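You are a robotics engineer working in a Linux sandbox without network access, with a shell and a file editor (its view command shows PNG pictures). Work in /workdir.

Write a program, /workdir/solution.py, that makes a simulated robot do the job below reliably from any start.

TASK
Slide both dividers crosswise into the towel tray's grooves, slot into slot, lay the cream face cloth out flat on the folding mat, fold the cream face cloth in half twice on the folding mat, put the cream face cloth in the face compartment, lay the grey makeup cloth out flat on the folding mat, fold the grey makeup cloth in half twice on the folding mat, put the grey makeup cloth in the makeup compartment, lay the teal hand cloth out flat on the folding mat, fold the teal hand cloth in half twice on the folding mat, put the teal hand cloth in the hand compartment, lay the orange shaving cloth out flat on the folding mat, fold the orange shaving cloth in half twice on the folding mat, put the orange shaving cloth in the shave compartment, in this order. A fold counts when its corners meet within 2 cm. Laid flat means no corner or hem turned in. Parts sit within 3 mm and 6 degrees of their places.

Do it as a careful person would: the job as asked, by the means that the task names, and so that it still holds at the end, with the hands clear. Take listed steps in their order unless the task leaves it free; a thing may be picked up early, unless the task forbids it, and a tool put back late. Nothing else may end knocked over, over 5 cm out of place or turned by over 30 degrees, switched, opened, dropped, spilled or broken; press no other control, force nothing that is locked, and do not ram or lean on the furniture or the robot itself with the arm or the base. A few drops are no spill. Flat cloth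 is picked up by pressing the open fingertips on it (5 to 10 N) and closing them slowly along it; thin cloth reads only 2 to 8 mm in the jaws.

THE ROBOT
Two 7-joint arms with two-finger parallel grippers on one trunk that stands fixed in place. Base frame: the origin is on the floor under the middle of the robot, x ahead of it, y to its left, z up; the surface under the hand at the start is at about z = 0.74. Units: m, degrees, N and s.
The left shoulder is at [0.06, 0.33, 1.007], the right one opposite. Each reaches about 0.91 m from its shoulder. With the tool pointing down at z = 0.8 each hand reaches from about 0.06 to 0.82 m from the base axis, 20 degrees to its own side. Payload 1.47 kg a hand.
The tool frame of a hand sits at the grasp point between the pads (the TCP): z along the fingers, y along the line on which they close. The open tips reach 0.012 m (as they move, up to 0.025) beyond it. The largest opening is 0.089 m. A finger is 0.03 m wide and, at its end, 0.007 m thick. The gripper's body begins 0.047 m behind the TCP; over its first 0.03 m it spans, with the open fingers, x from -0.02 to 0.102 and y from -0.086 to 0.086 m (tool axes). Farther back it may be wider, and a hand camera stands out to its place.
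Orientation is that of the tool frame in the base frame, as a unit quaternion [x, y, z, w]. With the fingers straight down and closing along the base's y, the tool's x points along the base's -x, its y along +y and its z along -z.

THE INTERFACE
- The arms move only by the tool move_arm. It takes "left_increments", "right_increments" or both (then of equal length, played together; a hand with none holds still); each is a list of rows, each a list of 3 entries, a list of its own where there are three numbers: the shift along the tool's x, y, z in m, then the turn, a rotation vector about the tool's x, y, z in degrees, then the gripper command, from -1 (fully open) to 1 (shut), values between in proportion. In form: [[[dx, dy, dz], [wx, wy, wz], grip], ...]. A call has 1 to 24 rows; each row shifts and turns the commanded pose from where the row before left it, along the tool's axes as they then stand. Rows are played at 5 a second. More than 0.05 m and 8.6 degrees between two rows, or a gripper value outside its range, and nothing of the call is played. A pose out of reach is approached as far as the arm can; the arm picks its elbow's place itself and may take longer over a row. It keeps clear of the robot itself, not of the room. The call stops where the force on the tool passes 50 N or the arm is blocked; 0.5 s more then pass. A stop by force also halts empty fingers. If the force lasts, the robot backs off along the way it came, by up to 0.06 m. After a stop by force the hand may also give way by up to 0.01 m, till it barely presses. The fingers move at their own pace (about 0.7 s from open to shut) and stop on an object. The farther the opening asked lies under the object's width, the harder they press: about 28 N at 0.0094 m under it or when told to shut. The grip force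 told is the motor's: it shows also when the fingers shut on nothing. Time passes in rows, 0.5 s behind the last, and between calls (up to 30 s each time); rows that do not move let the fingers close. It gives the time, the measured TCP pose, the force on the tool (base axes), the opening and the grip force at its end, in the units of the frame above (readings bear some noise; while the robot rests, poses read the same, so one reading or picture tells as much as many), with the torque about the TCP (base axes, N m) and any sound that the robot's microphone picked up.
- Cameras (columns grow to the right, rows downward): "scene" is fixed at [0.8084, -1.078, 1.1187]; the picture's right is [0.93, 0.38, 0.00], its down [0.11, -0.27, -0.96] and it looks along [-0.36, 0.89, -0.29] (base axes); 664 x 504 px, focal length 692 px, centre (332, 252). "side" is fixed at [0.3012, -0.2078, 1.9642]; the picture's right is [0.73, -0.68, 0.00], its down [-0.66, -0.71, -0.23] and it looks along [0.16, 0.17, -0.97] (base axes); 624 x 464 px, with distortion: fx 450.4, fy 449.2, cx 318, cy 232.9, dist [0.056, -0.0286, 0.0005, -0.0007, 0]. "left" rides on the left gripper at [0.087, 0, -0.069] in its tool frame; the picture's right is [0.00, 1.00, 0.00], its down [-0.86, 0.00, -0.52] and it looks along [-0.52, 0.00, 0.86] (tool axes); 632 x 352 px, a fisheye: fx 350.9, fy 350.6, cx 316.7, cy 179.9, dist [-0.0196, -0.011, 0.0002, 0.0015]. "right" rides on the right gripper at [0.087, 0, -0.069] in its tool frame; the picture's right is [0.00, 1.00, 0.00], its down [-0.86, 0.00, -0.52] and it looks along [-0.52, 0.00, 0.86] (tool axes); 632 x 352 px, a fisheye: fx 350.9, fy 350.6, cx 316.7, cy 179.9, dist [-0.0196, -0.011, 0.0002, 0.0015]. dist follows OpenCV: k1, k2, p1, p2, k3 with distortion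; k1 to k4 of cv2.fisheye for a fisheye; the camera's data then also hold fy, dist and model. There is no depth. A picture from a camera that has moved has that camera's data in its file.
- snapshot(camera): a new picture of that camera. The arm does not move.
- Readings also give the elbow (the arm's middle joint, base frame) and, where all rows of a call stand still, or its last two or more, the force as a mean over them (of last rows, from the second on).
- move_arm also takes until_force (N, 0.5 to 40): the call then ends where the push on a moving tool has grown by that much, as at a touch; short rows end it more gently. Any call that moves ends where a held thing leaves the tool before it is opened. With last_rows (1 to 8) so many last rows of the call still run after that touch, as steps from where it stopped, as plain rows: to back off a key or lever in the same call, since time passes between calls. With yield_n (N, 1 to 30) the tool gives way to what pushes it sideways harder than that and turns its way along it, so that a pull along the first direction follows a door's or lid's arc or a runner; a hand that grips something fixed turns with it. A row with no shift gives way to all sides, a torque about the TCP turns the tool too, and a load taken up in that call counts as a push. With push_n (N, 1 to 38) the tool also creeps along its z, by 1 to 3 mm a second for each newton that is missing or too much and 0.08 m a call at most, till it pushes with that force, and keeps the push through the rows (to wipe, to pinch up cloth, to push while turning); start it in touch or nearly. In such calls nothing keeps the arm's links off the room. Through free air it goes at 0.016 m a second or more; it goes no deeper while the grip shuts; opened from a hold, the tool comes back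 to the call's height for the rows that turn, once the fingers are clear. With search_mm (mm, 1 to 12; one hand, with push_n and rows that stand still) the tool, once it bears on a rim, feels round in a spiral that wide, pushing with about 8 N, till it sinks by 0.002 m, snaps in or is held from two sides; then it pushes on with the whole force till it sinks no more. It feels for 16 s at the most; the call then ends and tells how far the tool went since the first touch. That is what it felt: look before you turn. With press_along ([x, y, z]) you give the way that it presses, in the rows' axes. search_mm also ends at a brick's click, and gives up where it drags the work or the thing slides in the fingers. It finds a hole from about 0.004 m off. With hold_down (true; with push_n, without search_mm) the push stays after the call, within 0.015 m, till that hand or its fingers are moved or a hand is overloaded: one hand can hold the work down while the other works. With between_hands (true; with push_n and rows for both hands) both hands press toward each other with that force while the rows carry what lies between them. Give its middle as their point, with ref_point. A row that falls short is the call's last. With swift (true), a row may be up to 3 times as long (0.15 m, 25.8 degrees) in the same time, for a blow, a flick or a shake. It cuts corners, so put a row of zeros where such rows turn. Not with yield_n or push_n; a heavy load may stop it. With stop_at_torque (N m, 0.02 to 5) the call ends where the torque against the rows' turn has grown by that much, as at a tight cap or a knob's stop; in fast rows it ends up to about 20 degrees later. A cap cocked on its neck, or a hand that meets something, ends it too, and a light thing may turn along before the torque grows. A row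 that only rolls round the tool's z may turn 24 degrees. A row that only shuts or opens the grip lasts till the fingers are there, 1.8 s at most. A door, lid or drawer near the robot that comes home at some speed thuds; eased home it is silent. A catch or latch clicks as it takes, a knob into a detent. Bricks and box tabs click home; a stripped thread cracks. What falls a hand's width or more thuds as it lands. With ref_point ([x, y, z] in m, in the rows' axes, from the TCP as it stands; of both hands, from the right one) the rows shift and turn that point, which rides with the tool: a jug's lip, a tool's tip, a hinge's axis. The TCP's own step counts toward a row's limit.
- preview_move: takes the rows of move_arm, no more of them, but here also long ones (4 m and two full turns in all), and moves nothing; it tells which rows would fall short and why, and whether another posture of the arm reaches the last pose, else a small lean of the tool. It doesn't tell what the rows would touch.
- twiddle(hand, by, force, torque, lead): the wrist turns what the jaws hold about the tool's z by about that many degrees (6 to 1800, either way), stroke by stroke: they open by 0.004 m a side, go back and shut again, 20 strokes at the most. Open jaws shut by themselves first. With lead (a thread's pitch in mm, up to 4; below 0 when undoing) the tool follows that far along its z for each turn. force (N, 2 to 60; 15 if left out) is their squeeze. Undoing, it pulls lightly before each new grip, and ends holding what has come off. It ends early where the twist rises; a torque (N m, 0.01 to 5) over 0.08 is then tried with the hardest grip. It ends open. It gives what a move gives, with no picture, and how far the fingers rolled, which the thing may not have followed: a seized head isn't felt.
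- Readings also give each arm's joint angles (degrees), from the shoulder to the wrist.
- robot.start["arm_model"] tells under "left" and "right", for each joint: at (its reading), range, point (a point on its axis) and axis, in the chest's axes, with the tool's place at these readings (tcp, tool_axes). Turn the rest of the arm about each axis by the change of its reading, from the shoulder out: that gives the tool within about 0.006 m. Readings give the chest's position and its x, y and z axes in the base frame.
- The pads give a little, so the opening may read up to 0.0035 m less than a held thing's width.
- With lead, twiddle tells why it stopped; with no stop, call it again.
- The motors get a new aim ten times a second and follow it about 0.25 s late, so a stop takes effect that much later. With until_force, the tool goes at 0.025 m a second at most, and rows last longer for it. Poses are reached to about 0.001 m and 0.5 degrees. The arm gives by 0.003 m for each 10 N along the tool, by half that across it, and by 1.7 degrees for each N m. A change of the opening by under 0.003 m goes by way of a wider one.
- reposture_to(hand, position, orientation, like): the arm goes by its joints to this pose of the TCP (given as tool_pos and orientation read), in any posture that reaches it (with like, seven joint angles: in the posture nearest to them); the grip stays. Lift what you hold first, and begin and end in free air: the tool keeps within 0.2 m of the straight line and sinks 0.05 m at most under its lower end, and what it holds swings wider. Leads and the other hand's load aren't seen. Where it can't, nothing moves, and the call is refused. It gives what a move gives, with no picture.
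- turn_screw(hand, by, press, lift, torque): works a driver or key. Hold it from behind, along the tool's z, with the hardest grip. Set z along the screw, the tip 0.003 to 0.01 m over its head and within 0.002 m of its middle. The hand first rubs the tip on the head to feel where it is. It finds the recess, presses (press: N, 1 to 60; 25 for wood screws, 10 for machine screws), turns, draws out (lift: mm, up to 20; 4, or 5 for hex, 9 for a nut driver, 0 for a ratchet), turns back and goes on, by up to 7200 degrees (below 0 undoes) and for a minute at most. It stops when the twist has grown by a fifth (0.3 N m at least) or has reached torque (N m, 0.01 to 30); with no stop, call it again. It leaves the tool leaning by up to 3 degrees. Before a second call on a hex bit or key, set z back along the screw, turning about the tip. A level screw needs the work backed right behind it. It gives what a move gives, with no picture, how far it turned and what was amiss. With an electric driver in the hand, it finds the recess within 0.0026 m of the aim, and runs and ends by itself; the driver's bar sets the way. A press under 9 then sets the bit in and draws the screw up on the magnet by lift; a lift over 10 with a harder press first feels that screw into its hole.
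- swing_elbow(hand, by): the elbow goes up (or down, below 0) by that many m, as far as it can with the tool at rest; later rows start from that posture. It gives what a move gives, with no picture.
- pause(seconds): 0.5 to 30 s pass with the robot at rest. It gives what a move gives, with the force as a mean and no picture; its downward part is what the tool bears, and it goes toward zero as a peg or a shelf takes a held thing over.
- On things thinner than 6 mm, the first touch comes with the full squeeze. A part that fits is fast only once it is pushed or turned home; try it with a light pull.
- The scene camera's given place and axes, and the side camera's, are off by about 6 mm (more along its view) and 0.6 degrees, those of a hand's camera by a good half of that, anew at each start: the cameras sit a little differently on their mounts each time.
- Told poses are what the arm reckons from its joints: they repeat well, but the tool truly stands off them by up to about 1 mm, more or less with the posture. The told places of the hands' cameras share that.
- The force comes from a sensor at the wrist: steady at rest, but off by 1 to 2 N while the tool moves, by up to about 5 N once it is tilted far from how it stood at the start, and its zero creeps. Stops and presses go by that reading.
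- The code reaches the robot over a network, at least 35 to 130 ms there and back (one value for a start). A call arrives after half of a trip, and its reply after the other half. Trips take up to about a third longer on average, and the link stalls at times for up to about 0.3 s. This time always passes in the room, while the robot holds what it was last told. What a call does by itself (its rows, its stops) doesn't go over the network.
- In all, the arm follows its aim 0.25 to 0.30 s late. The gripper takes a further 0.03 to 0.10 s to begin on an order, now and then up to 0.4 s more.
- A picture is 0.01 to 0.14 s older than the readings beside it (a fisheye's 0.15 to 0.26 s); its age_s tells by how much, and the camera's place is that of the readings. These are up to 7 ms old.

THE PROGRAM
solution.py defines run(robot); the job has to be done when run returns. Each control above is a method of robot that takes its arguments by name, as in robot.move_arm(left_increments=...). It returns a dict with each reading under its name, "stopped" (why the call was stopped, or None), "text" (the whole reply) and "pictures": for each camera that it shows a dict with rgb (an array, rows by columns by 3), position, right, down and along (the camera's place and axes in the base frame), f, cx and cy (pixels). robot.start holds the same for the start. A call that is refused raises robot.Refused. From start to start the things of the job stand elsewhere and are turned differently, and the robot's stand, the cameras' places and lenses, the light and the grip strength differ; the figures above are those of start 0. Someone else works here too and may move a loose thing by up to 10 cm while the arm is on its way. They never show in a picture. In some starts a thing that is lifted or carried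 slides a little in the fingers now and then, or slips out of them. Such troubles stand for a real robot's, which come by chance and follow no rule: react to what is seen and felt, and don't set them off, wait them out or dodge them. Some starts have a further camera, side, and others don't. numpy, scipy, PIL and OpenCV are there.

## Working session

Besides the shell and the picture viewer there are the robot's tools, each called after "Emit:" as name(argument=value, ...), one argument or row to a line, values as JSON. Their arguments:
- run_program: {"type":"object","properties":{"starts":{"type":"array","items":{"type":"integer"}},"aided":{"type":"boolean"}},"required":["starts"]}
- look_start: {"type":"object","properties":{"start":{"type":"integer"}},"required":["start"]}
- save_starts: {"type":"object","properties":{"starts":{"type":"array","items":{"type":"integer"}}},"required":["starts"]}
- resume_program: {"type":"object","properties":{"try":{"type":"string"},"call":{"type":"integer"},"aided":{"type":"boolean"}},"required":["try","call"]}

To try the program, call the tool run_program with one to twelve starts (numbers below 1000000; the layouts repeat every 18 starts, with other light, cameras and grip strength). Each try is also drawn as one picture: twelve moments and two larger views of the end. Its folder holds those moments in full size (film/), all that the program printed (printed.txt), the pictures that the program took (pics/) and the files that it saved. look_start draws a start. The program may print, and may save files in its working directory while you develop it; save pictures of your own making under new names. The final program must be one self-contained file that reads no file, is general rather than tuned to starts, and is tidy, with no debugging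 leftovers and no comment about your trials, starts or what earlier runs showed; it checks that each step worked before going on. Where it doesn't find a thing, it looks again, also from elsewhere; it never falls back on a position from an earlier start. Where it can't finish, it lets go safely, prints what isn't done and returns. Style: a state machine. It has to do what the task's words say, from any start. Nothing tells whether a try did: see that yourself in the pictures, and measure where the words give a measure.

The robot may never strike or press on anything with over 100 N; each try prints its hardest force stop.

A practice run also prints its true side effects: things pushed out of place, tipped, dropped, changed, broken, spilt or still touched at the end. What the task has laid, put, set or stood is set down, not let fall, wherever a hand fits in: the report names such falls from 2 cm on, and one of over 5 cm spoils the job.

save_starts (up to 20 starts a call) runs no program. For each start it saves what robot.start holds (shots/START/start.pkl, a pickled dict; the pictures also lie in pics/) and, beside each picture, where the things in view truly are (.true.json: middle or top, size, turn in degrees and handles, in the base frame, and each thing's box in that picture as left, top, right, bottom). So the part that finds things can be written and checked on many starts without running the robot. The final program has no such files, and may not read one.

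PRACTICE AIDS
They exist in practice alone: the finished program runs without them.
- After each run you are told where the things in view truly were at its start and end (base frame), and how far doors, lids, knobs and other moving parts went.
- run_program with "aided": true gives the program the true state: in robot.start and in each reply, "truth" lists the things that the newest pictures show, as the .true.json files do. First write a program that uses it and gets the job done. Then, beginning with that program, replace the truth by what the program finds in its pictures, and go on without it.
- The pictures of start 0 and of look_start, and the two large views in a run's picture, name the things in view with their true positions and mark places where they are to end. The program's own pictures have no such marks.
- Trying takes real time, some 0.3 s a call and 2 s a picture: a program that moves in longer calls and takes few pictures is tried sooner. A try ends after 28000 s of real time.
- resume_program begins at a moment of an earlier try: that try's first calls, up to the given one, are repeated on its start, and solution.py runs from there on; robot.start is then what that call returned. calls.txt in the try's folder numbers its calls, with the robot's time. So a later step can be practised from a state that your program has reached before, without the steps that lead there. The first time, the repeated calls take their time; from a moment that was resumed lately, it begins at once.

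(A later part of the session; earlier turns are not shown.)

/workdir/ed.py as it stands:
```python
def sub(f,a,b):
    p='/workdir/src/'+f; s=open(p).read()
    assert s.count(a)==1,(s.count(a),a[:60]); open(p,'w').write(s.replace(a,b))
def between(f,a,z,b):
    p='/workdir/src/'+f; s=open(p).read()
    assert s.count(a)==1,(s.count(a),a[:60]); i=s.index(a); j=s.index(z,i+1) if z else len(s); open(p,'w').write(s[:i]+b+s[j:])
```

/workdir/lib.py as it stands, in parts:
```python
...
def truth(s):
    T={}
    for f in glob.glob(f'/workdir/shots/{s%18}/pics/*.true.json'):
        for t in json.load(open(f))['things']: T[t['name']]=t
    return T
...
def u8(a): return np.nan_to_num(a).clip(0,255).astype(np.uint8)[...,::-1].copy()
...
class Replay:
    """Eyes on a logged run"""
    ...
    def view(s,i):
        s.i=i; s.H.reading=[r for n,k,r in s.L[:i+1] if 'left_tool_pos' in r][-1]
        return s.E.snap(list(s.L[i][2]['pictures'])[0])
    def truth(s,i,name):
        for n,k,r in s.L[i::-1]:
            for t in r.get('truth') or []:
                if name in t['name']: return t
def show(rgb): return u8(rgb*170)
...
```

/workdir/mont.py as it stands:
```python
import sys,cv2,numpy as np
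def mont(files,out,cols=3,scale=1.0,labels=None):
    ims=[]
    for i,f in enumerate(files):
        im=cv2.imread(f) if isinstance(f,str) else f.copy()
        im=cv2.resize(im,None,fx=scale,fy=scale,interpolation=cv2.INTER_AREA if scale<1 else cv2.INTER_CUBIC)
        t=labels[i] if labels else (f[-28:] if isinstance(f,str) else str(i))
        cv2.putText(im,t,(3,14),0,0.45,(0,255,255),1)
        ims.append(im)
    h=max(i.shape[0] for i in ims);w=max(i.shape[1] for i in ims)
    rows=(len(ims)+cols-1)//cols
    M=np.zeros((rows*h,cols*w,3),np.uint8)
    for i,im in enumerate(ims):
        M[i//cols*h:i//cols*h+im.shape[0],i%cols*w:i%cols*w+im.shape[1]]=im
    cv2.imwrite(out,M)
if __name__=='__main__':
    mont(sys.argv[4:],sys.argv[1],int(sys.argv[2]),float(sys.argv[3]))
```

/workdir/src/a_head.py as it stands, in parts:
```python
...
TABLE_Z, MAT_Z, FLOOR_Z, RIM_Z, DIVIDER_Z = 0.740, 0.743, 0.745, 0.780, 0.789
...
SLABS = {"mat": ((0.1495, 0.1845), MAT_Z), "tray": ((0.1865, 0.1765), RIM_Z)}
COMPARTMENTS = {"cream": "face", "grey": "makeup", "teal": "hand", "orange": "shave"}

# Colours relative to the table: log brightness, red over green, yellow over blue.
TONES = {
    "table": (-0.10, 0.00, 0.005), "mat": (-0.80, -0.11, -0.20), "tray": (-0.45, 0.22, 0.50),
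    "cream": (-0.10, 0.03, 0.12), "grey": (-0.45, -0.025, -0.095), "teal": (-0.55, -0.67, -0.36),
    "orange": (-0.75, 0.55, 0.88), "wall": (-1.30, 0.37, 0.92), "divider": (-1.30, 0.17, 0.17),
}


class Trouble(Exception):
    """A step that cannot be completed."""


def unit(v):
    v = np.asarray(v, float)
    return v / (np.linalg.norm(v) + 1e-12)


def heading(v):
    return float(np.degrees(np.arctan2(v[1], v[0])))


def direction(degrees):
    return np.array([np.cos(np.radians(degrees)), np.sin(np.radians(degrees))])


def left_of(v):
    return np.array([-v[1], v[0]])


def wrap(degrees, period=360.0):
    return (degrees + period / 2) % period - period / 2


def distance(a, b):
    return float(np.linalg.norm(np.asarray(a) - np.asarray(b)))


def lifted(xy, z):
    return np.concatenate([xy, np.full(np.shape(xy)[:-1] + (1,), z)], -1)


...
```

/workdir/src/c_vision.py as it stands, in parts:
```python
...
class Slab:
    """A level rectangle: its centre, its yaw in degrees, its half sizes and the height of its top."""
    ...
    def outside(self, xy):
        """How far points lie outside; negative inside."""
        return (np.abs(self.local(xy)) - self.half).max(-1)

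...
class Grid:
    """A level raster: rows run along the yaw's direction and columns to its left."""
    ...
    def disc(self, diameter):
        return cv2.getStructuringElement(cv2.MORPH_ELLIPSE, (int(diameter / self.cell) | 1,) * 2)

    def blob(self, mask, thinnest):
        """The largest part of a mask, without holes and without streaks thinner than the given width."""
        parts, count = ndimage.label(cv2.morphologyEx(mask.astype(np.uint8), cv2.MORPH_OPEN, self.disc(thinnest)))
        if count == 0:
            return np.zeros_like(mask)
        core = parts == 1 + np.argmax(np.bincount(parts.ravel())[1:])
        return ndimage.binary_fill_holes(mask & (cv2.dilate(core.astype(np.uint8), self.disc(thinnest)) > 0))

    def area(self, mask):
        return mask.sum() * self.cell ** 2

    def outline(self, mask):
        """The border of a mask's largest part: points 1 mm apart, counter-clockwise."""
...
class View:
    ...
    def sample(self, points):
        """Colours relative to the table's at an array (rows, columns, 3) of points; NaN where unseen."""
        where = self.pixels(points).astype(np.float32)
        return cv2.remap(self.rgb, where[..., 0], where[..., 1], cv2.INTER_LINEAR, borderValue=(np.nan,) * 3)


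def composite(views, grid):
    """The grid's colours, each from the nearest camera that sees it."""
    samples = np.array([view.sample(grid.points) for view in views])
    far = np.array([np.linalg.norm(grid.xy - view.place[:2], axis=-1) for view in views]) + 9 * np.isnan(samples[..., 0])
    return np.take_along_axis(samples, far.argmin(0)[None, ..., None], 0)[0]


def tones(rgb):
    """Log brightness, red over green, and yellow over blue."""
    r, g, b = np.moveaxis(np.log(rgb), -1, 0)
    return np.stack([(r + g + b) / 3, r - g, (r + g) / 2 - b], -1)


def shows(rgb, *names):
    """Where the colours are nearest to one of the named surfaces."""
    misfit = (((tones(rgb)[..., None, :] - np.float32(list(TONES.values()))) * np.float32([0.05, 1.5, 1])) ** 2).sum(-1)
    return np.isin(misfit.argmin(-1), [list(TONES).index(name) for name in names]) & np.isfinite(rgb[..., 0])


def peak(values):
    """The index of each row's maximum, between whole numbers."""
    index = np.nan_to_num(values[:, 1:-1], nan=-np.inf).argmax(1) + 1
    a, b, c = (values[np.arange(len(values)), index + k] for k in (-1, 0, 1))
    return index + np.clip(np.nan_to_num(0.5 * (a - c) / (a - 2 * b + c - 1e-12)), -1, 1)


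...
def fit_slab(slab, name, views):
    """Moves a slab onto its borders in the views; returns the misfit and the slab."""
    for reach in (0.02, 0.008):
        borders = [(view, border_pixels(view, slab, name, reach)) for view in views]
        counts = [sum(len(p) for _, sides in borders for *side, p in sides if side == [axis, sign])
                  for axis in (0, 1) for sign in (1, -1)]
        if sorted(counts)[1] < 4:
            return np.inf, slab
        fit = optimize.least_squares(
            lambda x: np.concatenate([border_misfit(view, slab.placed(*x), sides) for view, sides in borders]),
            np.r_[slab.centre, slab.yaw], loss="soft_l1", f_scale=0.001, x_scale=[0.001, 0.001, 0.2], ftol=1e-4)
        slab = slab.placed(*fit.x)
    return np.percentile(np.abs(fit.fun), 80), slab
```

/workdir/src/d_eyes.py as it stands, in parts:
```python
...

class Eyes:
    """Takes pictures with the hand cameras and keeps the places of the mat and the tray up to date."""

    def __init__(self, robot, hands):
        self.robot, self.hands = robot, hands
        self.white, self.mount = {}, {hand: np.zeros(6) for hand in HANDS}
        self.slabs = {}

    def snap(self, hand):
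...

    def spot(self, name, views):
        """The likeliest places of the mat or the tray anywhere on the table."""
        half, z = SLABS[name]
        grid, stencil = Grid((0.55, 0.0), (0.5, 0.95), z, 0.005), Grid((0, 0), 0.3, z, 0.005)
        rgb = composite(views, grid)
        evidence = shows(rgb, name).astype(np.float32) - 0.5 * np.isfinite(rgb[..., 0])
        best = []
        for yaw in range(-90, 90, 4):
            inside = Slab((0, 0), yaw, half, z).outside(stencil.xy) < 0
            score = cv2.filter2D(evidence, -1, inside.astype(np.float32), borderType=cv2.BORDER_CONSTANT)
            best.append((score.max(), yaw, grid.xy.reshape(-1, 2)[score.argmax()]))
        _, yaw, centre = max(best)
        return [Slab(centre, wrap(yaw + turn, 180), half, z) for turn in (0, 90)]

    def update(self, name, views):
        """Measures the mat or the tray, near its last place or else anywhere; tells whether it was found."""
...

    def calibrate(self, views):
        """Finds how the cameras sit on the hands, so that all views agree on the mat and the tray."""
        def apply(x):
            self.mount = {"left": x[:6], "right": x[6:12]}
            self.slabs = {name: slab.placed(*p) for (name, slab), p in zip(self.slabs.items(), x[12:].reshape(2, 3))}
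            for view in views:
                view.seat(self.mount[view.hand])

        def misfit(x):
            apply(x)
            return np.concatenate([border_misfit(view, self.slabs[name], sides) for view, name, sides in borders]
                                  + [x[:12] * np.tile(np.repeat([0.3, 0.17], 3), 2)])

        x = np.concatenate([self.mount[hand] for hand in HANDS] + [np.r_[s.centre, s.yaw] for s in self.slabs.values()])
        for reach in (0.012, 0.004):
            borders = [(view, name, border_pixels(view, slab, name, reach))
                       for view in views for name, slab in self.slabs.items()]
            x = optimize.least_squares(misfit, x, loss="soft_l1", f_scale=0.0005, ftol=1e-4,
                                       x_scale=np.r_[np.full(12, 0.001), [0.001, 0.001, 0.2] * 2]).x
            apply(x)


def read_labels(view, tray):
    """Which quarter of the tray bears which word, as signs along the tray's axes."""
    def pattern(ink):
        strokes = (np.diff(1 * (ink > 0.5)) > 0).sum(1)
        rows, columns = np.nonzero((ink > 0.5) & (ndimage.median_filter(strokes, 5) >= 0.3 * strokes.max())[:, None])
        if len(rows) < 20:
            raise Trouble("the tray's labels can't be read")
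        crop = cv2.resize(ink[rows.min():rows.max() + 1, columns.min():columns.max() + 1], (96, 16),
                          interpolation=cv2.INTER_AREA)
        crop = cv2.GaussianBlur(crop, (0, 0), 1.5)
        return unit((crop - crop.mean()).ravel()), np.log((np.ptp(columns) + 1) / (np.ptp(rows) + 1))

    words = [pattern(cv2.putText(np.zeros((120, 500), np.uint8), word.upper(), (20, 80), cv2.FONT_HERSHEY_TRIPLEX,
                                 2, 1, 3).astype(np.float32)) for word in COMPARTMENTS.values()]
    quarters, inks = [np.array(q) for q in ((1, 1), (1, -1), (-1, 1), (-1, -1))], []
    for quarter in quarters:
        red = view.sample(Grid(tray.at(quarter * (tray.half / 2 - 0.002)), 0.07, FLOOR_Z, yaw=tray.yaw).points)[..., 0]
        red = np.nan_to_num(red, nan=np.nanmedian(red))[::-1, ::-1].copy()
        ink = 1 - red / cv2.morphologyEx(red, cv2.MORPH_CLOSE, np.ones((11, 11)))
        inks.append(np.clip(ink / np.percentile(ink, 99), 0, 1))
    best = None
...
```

View /workdir/v/a.png

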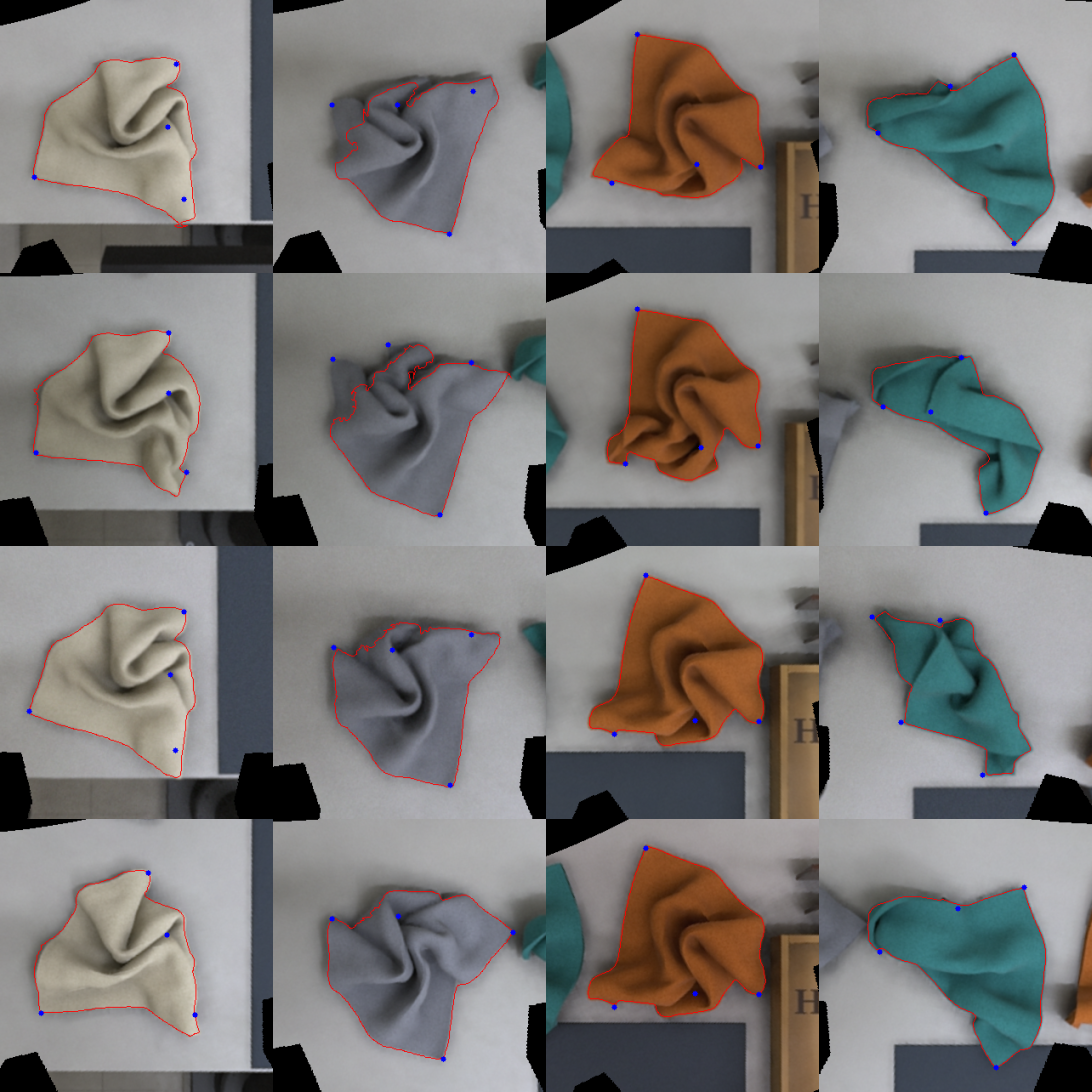

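View /workdir/v/b.png

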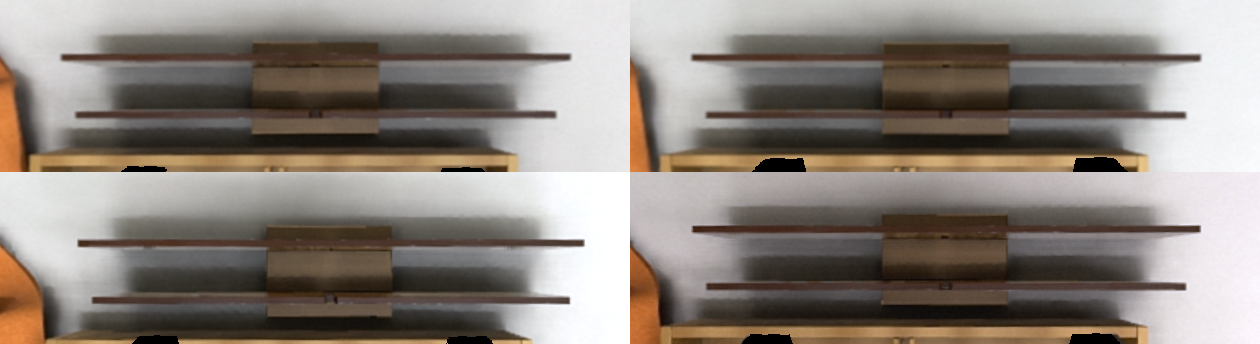

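```bash
cd /workdir; python - <<'E'
from ed import *
between('a_head.py','# Colours rel','class Trouble','''# Colours relative to the table: log brightness, red over green, yellow over blue.
TONES = {
    "table": (-0.10, 0.00, 0.00), "mat": (-0.80, -0.11, -0.28), "tray": (-0.45, 0.22, 0.45),
    "cream": (-0.10, 0.03, 0.115), "grey": (-0.50, -0.025, -0.135), "teal": (-0.55, -0.67, -0.41),
    "orange": (-0.75, 0.55, 0.80), "wall": (-1.30, 0.37, 0.79), "divider": (-1.30, 0.19, 0.06),
}


''')
sub('a_head.py','COMPARTMENTS =','DIVIDERS = {"short": 0.334, "long": 0.354}\nCLOTH_SIDE = 0.255\nCOMPARTMENTS =')
between('c_vision.py','def tones(','def shows','''def tones(rgb):
    """Log brightness, red over green, and yellow over blue less the yellowing of shadows."""
    r, g, b = np.moveaxis(np.log(rgb), -1, 0)
    brightness = (r + g + b) / 3
    return np.stack([brightness, r - g, (r + g) / 2 - b + 0.1 * brightness], -1)


''')
sub('c_vision.py','''    return np.percentile(np.abs(fit.fun), 80), slab
''','''    side_of = np.concatenate([np.full(len(p), 2 * a + (s > 0)) for _, sides in borders for a, s, p in sides])
    return max(np.median(np.abs(fit.fun[side_of == k])) for k in range(4) if (side_of == k).sum() >= 4), slab


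def likeliest(grid, evidence, half):
    """The centre and yaw of the rectangle that covers the most evidence."""
    stencil, best = Grid((0, 0), 0.3, 0, grid.cell), []
    for yaw in range(-90, 90, 3):
        inside = Slab((0, 0), yaw, half, 0).outside(stencil.xy) < 0
        score = cv2.filter2D(evidence.astype(np.float32), -1, (inside / inside.sum()).astype(np.float32),
                             borderType=cv2.BORDER_CONSTANT)
        best.append((score.max(), yaw, grid.xy.reshape(-1, 2)[score.argmax()]))
    _, yaw, centre = max(best)
    return centre, yaw
''')
between('d_eyes.py','    def spot','    def calibrate','''    def update(self, name, views, afresh=False):
        """Measures the mat or the tray, near its last place or else anywhere; tells whether it was found."""
        fits = [] if afresh else [fit_slab(self.slabs[name], name, views)]
        if afresh or fits[0][0] > 0.003:
            half, z = SLABS[name]
            grid = table_grid(z)
            rgb = composite(views, grid)
            own = shows(rgb, "tray", "wall") if name == "tray" else shows(rgb, name)
            centre, yaw = likeliest(grid, own - 0.5 * shows(rgb, "table", "divider"), half)
            fits += [fit_slab(Slab(centre, wrap(yaw + turn, 180), half, z), name, views) for turn in (0, 90)]
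        misfit, slab = min(fits, key=lambda fit: fit[0])
        if misfit < 0.007:
            self.slabs[name] = slab
        return misfit < 0.007

''')
sub('d_eyes.py','class Eyes:','''def table_grid(z):
    return Grid((0.55, 0.0), (0.5, 0.95), z, 0.005)


class Eyes:''')
sub('d_eyes.py','''        self.slabs = {}
''','''        self.slabs, self.table = {}, None
''')
sub('d_eyes.py','''            apply(x)


def read_labels''','''            apply(x)

    def mark_table(self):
        """Takes the table to begin where the mat or the tray does, whichever is nearer to the robot."""
        mat, tray = self.slabs["mat"], self.slabs["tray"]
        ahead = direction(wrap(mat.yaw, 90))
        near = min(s.centre @ ahead - np.abs(s.axes @ ahead) @ s.half for s in (mat, tray)) - 0.002
        self.table = Slab(ahead * (near + 0.5), heading(ahead), (0.5, 1.0), TABLE_Z)

    def spot_dividers(self, views):
        """The rough centre and yaw of the dividers that stand outside the tray."""
        grid = table_grid(0.772)
        rgb = composite(views, grid)
        free = (self.slabs["tray"].outside(grid.xy) > 0.005) & (self.table.outside(grid.xy) < 0)
        return likeliest(grid, shows(rgb, "divider", "tray", "cream") & (tones(rgb)[..., 0] < -0.8) & free, (0.17, 0.03))

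    def silhouette(self, colour, views, grid):
        """Where every view that sees the spot shows the cloth of this colour, and where no view sees."""
        kinds = {"cream": ("cream",), "orange": ("orange",)}.get(colour, (colour,))
        samples = [cv2.GaussianBlur(view.sample(grid.points), (3, 3), 0) for view in views]
        unseen = np.all([np.isnan(rgb[..., 0]) for rgb in samples], 0) | (self.table.outside(grid.xy) > 0)
        mask = np.all([shows(rgb, *kinds) | np.isnan(rgb[..., 0]) for rgb in samples], 0) & ~unseen
        return grid.blob(mask, 0.013), unseen

    def cloth(self, colour, views, centre, half=0.3, z=MAT_Z + 0.002):
        """The outline of a cloth near a place, or None."""
        grid = Grid(centre, half, z, 0.00125)
        mask, unseen = self.silhouette(colour, views, grid)
        if grid.area(mask) < 0.004:
            return None
        cut = grid.xy[unseen & (cv2.dilate(mask.astype(np.uint8), grid.disc(0.006)) > 0)]
        return Outline(grid.outline(mask), grid.area(mask), grid.xy[mask].mean(0), cut)


def find_divider(view, length, centre, allowed):
    """The top edge of the standing divider of this length, seen from above, or None."""
    grid = Grid(centre, 0.25, DIVIDER_Z)
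    brightness, red, _ = np.moveaxis(np.nan_to_num(tones(view.sample(grid.points))), -1, 0)
    ridge = cv2.morphologyEx(np.ascontiguousarray(brightness), cv2.MORPH_BLACKHAT, grid.disc(0.017))
    points = grid.xy[(ridge > 0.25) & (brightness < -0.7) & (red > 0.06) & allowed(grid.xy)]
    best = 0.25, None
    for _ in range(3):
        if len(points) < 300:
            break
        offsets = np.round((points[::3] - centre) @ direction(np.arange(0, 180, 0.5)) / 0.002).astype(int) + 200
        votes = ndimage.uniform_filter1d(np.array([np.bincount(o, minlength=401) for o in offsets.T], float), 3)
        angle, offset = np.unravel_index(votes.argmax(), votes.shape)
        across = np.abs((points - centre) @ direction(angle / 2) - (offset - 200) * 0.002)
        line, points = points[across < 0.005], points[across > 0.015]
        middle = line.mean(0)
        along = np.linalg.eigh(np.cov(line.T))[1][:, 1]
        way = np.arange(-0.25, 0.25, 0.0005)
        profile = tones(view.sample(lifted(middle + np.outer(way, along), DIVIDER_Z)[None]))[0, :, 0]
        step = np.nan_to_num(np.roll(profile, -5) - np.roll(profile, 5))
        span = int(round(length / 0.0005))
        ends = np.minimum(-ndimage.minimum_filter1d(step, 9)[:-span], ndimage.maximum_filter1d(step, 9)[span:])
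        first = 12 + ends[12:-12].argmax()
        if len(line) > 300 and ends[first] > best[0]:
            slope = ndimage.gaussian_filter1d(np.exp(profile), 1.5, order=1)
            found = peak(np.array([-slope[first - 12:first + 13], slope[first + span - 12:first + span + 13]])) - 12
            middle = middle + along * (way[first] + length / 2 + 0.0005 * found.mean())
            best = ends[first], Slab(middle, heading(along), (length / 2, 0.0025), DIVIDER_Z)
    return best[1]


def read_labels''')
E
cat > src/e_outline.py <<'E'
class Corner:
    """A pointed place of an outline: its tip, the directions of its two legs, and how much it looks like a hem's corner."""

    def __init__(self, points, index):
        def leg(sign):
            run = points[(index + sign * np.arange(4, 120)) % len(points)]
            way = unit(run[20:26].mean(0) - run[:6].mean(0))
            stray = np.abs((run - run[:26].mean(0)) @ left_of(way)) > 0.0015 + 0.08 * 0.001 * np.arange(len(run))
            return run[:26].mean(0), way, 0.001 * (4 + np.r_[stray, True].argmax())

        (a, self.back, self.back_length), (b, self.on, self.on_length) = leg(-1), leg(1)
        self.index, self.inward = index, unit(self.back + self.on)
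        self.angle = (heading(self.back) - heading(self.on)) % 360
        meeting = a + self.back * ((b - a) @ left_of(self.on)) / (self.back @ left_of(self.on) + 1e-9)
        blunt = distance(meeting, points[index])
        self.tip = meeting if blunt < 0.006 else points[index]
        self.merit = (np.exp(-((self.angle - 88) / 26) ** 2) / (1 + (blunt / 0.006) ** 2)
                      * np.sqrt(min(self.back_length, 0.08) * min(self.on_length, 0.08)) / 0.08)


class Outline:
    """The outline of a cloth as seen from above; cut holds the points where it runs out of sight."""

    def __init__(self, points, area, centre, cut):
        self.points, self.area, self.centre, self.cut = points, area, centre, cut

    def corners(self):
        ahead, behind = np.roll(self.points, -14, 0) - self.points, self.points - np.roll(self.points, 14, 0)
        turn = wrap(np.degrees(np.arctan2(*ahead.T[::-1]) - np.arctan2(*behind.T[::-1])))
        tips = np.flatnonzero((turn > 32) & (turn == ndimage.maximum_filter1d(turn, 31, mode="wrap")))
        return [Corner(self.points, i) for i in tips
                if not len(self.cut) or np.linalg.norm(self.cut - self.points[i], axis=1).min() > 0.008]

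    def stretch(self, first, last):
        return self.points[np.arange(first, first + (last - first) % len(self.points) + 1) % len(self.points)]

    def quadrangle(self):
        """The corners, counter-clockwise, of the four lines that fit the outline best, and its farthest stray from them."""
        centre, size, yaw = cv2.minAreaRect(self.points.astype(np.float32))
        local = Slab(centre, yaw, size, 0).local(self.points)
        tips = [int((local @ signs).argmax()) for signs in ((1, 1), (-1, 1), (-1, -1), (1, -1))]
        normals, offsets, stray = [], [], 0.0
        for first, last in zip(tips, np.roll(tips, -1)):
            side = self.stretch(first, last)
            if len(side) < 40:
                return self.points[tips], np.inf
            normals.append(np.linalg.eigh(np.cov(side[8:-8].T))[1][:, 0])
            offsets.append(side[8:-8].mean(0) @ normals[-1])
            stray = max(stray, np.abs(side @ normals[-1] - offsets[-1]).max())
        corners = np.array([np.linalg.lstsq([normals[k - 1], normals[k]], [offsets[k - 1], offsets[k]])[0]
                            for k in range(4)])
        return corners, max(stray, *(np.linalg.norm(self.points - c, axis=1).min() for c in corners))


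E
cat > t5.py <<'E'
from lib import *
import time
ims=[]
for s in (1801,1802,1804,1805,1806,1808,1812,1815):
    R=Replay(f'012_start{s}'); E=R.E; I=[i for i,(n,k,r) in enumerate(R.L) if n=='snapshot']
    V=[R.view(i) for i in I[:7]]; ok=E.update('tray',V,True); E.mark_table(); tray=E.slabs['tray']
    c,yaw=E.spot_dividers(V[:2]); o=[s,bool(ok),round(tray.yaw,1),(c-tray.centre).round(3),yaw]
    for n,l in DIVIDERS.items():
        b=find_divider(R.view(15),l,c,lambda xy:tray.outside(xy)>.005); o+=[((b.centre-R.truth(15,n)['centre'][:2])*1e3).round(1),round(wrap(b.yaw-90,180),1)]
    for i,n in zip((14,17,18,20),('cream','grey','orange','teal')):
        t=R.truth(i,n); v=R.view(i); t0=time.process_time(); O=E.cloth(n,[v],t['centre'][:2],.2); C=sorted(O.corners(),key=lambda c:-c.merit)
        o+=['|']+[f"{c.merit:.2f}{'T' if np.linalg.norm(np.array(t['own_corners'])[:,:2]-c.tip,axis=1).min()<.012 else 'f'}" for c in C[:3]]
        if n=='grey':
            g=Grid(t['centre'][:2],.15,.745); im=show(v.sample(g.points)); px=lambda p:((p-g.xy[0,0])/g.cell)[...,::-1].round().astype(np.int32)
            cv2.polylines(im,[px(O.points)],True,(0,0,255)); ims.append(im[::-1,::-1].copy())
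    print(*o)
mont(ims,'v/a.png',8,.6,['']*16)
E
python t5.py
```

```text
1801 True 0.0 [ 0.236 -0.025] -90 [-20.2  41.3] 0.2 [-0. -1.] 0.1 | 0.84T 0.10f 0.06f | 0.88T 0.46f 0.14T | 0.92T 0.42f 0.16T | 0.86T 0.61T 0.39f
1802 True -0.0 [ 0.235 -0.026] -90 [ 3.7 31.1] 1.9 [-0.   0.5] 0.1 | 0.90T 0.28f 0.08f | 0.76T 0.17f 0.10f | 0.90T 0.13f 0.07f | 0.90T 0.45T 0.09f
1804 True 0.1 [ 0.234 -0.026] -90 [ 5.4 30.7] 1.9 [0.  1.1] 0.1 | 0.83T 0.17f 0.03T | 0.87T 0.45T 0.41f | 0.86T 0.18f 0.07f | 0.90T 0.46T 0.21f
1805 True 0.2 [ 0.235 -0.027] -90 [ 4.9 33.2] 2.3 [0.2 2.4] 0.2 | 0.89T 0.09T 0.06f | 0.82T 0.39f 0.10T | 0.88T 0.17f 0.05f | 0.90T 0.50T 0.23f
1806 True -0.1 [ 0.236 -0.03 ] -90 [-20.4  42.5] 0.2 [-0.4 -0.8] -0.0 | 0.89T 0.36f 0.12f | 0.85T 0.37T 0.13f | 0.89T 0.13f 0.04f | 0.43T 0.41f 0.37f
1808 True -0.0 [ 0.236 -0.03 ] -90 [ 3.5 31. ] 2.0 [-0.5 -0.8] 0.0 | 0.86T 0.06T 0.02f | 0.86T 0.34T 0.24f | 0.89T 0.16f 0.05f | 0.65T 0.36T 0.30f
1812 True 0.1 [ 0.239 -0.028] -90 [-17.9  35.9] 0.0 [ 2.8 -2.9] 0.2 | 0.84T 0.38f 0.16T | 0.84T 0.34f 0.13f | 0.91T 0.14f 0.07f | 0.87T 0.66T 0.18f
1815 True -0.0 [ 0.239 -0.03 ] -90 [ 6.2 30.6] 2.0 [ 2.3 -1.4] 0.2 | 0.83T 0.19f 0.10f | 0.84T 0.52T 0.08f | 0.92T 0.16f 0.08f | 0.92T 0.61T 0.19f
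```

View /workdir/v/a.png

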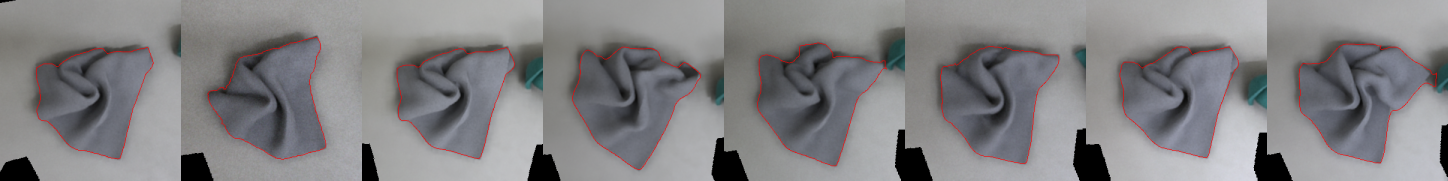

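```bash
cd /workdir; cat > t6.py <<'E'
from lib import *
np.set_printoptions(precision=2)
for s in (1801,1808):
    R=Replay(f'012_start{s}'); v=R.view(15); c=np.array(R.truth(15,'short')['centre'][:2])
    p=lifted(c+np.stack(np.meshgrid(np.arange(-24,16,2)*1e-3,np.arange(.06,.12,.002)),-1),.789)
    print(tones(v.sample(p)).mean(0).T)
R=Replay('010_start3'); R.view(4); v=R.view(80); c=np.array(R.truth(80,'long')['centre'][:2]);print(R.truth(80,'long')['centre'])
print(tones(v.sample(lifted(c+np.stack(np.meshgrid(np.arange(-20,20,2)*1e-3,np.arange(.06,.12,.002))[::-1],-1),.789))).mean(0).T)
E
python t6.py
```

```text
[[-1.75 -1.97 -1.88 -1.75 -1.61 -1.49 -1.38 -1.   -0.79 -0.77 -0.9  -1.22 -1.21 -1.04 -1.66 -1.62 -1.55 -1.53 -1.47 -1.4 ]
 [ 0.16  0.12  0.1   0.09  0.07  0.06  0.04  0.02  0.01  0.01  0.09  0.26  0.26  0.09  0.08  0.07  0.07  0.07  0.07  0.06]
 [ 0.12  0.06  0.04  0.01 -0.02 -0.05 -0.07 -0.09 -0.09 -0.08 -0.03  0.09  0.1   0.01  0.03  0.02  0.01  0.01 -0.   -0.02]]
[[-1.53 -1.94 -1.97 -1.87 -1.72 -1.55 -1.45 -1.21 -1.02 -0.93 -1.05 -1.22 -1.21 -0.9  -1.29 -1.66 -1.59 -1.57 -1.52 -1.46]
 [ 0.18  0.16  0.1   0.09  0.07  0.06  0.04  0.01  0.    0.01  0.11  0.24  0.23  0.13  0.11  0.07  0.06  0.06  0.06  0.05]
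 [ 0.2   0.21  0.09  0.06  0.03 -0.03 -0.07 -0.1  -0.11 -0.1  -0.02  0.08  0.13  0.13  0.13  0.04  0.03  0.03  0.01  0.  ]]
[0.432, -0.391, 0.79]
[[-0.35 -0.35 -0.36 -0.38 -0.41 -0.43 -0.46 -0.48 -0.66 -1.05 -1.02 -0.79 -0.65 -0.66 -0.64 -0.61 -0.57 -0.52 -0.46 -0.42]
 [ 0.22  0.22  0.22  0.22  0.23  0.23  0.24  0.23  0.25  0.31  0.31  0.28  0.27  0.27  0.27  0.26  0.25  0.24  0.24  0.23]
 [ 0.47  0.48  0.48  0.48  0.49  0.5   0.5   0.48  0.39  0.26  0.26  0.43  0.53  0.56  0.56  0.55  0.54  0.52  0.51  0.5 ]]
```

```bash
cd /workdir; python - <<'E'
from ed import *
between('d_eyes.py','    brightness, red, _ = np.moveaxis','    best = 0.25','''    brightness, red, yellow = np.moveaxis(np.nan_to_num(tones(cv2.blur(view.sample(grid.points), (3, 3)))), -1, 0)
    ridge = cv2.morphologyEx(red - 0.45 * yellow, cv2.MORPH_TOPHAT, grid.disc(0.017))
    points = grid.xy[(ridge > 0.09) & (brightness < -0.6) & (red > 0.13) & (red < 0.42) & allowed(grid.xy)]
''')
sub('d_eyes.py','''        if len(line) > 300 and ends[first] > best[0]:''','''        filled = np.histogram((line - middle) @ along, 30, (way[first], way[first] + length))[0] > 5
        if filled.mean() > 0.7 and ends[first] > best[0]:''')
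E
python t5.py | cut -d'|' -f1
```

```text
Traceback (most recent call last):
  File "/workdir/t5.py", line 9, in <module>
    b=find_divider(R.view(15),l,c,lambda xy:tray.outside(xy)>.005); o+=[((b.centre-R.truth(15,n)['centre'][:2])*1e3).round(1),round(wrap(b.yaw-90,180),1)]
                                                                          ^^^^^^^^
AttributeError: 'NoneType' object has no attribute 'centre'
```

```bash
cd /workdir; cat > t6.py <<'E'
from lib import *
ims=[]
for s in (1801,1802):
    R=Replay(f'012_start{s}'); view=R.view(15); c=np.array(R.truth(15,'short')['centre'][:2]); grid=Grid(c,(.08,.25),.789)
    brightness, red, yellow = np.moveaxis(np.nan_to_num(tones(cv2.GaussianBlur(view.sample(grid.points), (3, 3),0))), -1, 0)
    ridge = cv2.morphologyEx(red - 0.45 * yellow, cv2.MORPH_TOPHAT, grid.disc(0.017))
    ims+=[u8(np.dstack([ridge*1000,255*((ridge > 0.09) & (brightness < -0.6) & (red > 0.13) & (red < 0.42)),ridge*0]))]
mont(ims,'v/a.png',2,1)
E
python t6.py; sed -i 's/cv2.blur(view.sample(grid.points), (3, 3))/cv2.GaussianBlur(view.sample(grid.points), (3, 3), 0)/' src/d_eyes.py; python t5.py | cut -d'|' -f1
```

```text
1801 True 0.0 [ 0.236 -0.025] -90 [-0.9 -0.9] 0.1 [-0.8 -1. ] 0.1 
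1802 True -0.0 [ 0.235 -0.026] -90 [-0.6  0.7] 0.1 [-0.7  0.6] 0.1 
1804 True 0.1 [ 0.234 -0.026] -90 [-0.1  1.3] 0.1 [-0.6  1.1] 0.2 
1805 True 0.2 [ 0.235 -0.027] -90 [-0.6  2.5] 0.2 [-0.6  2.4] 0.2 
1806 True -0.1 [ 0.236 -0.03 ] -90 [-1.3 -0.6] -0.0 [-1.2 -0.8] -0.0 
1808 True -0.0 [ 0.236 -0.03 ] -90 [-1.4 -0.8] 0.0 [-1.4 -0.8] 0.1 
1812 True 0.1 [ 0.239 -0.028] -90 [ 1.8 -2.8] 0.1 [ 1.8 -2.9] 0.2 
1815 True -0.0 [ 0.239 -0.03 ] -90 [ 1.1 -1.1] 0.0 [ 1.1 -1.4] 0.1 
```

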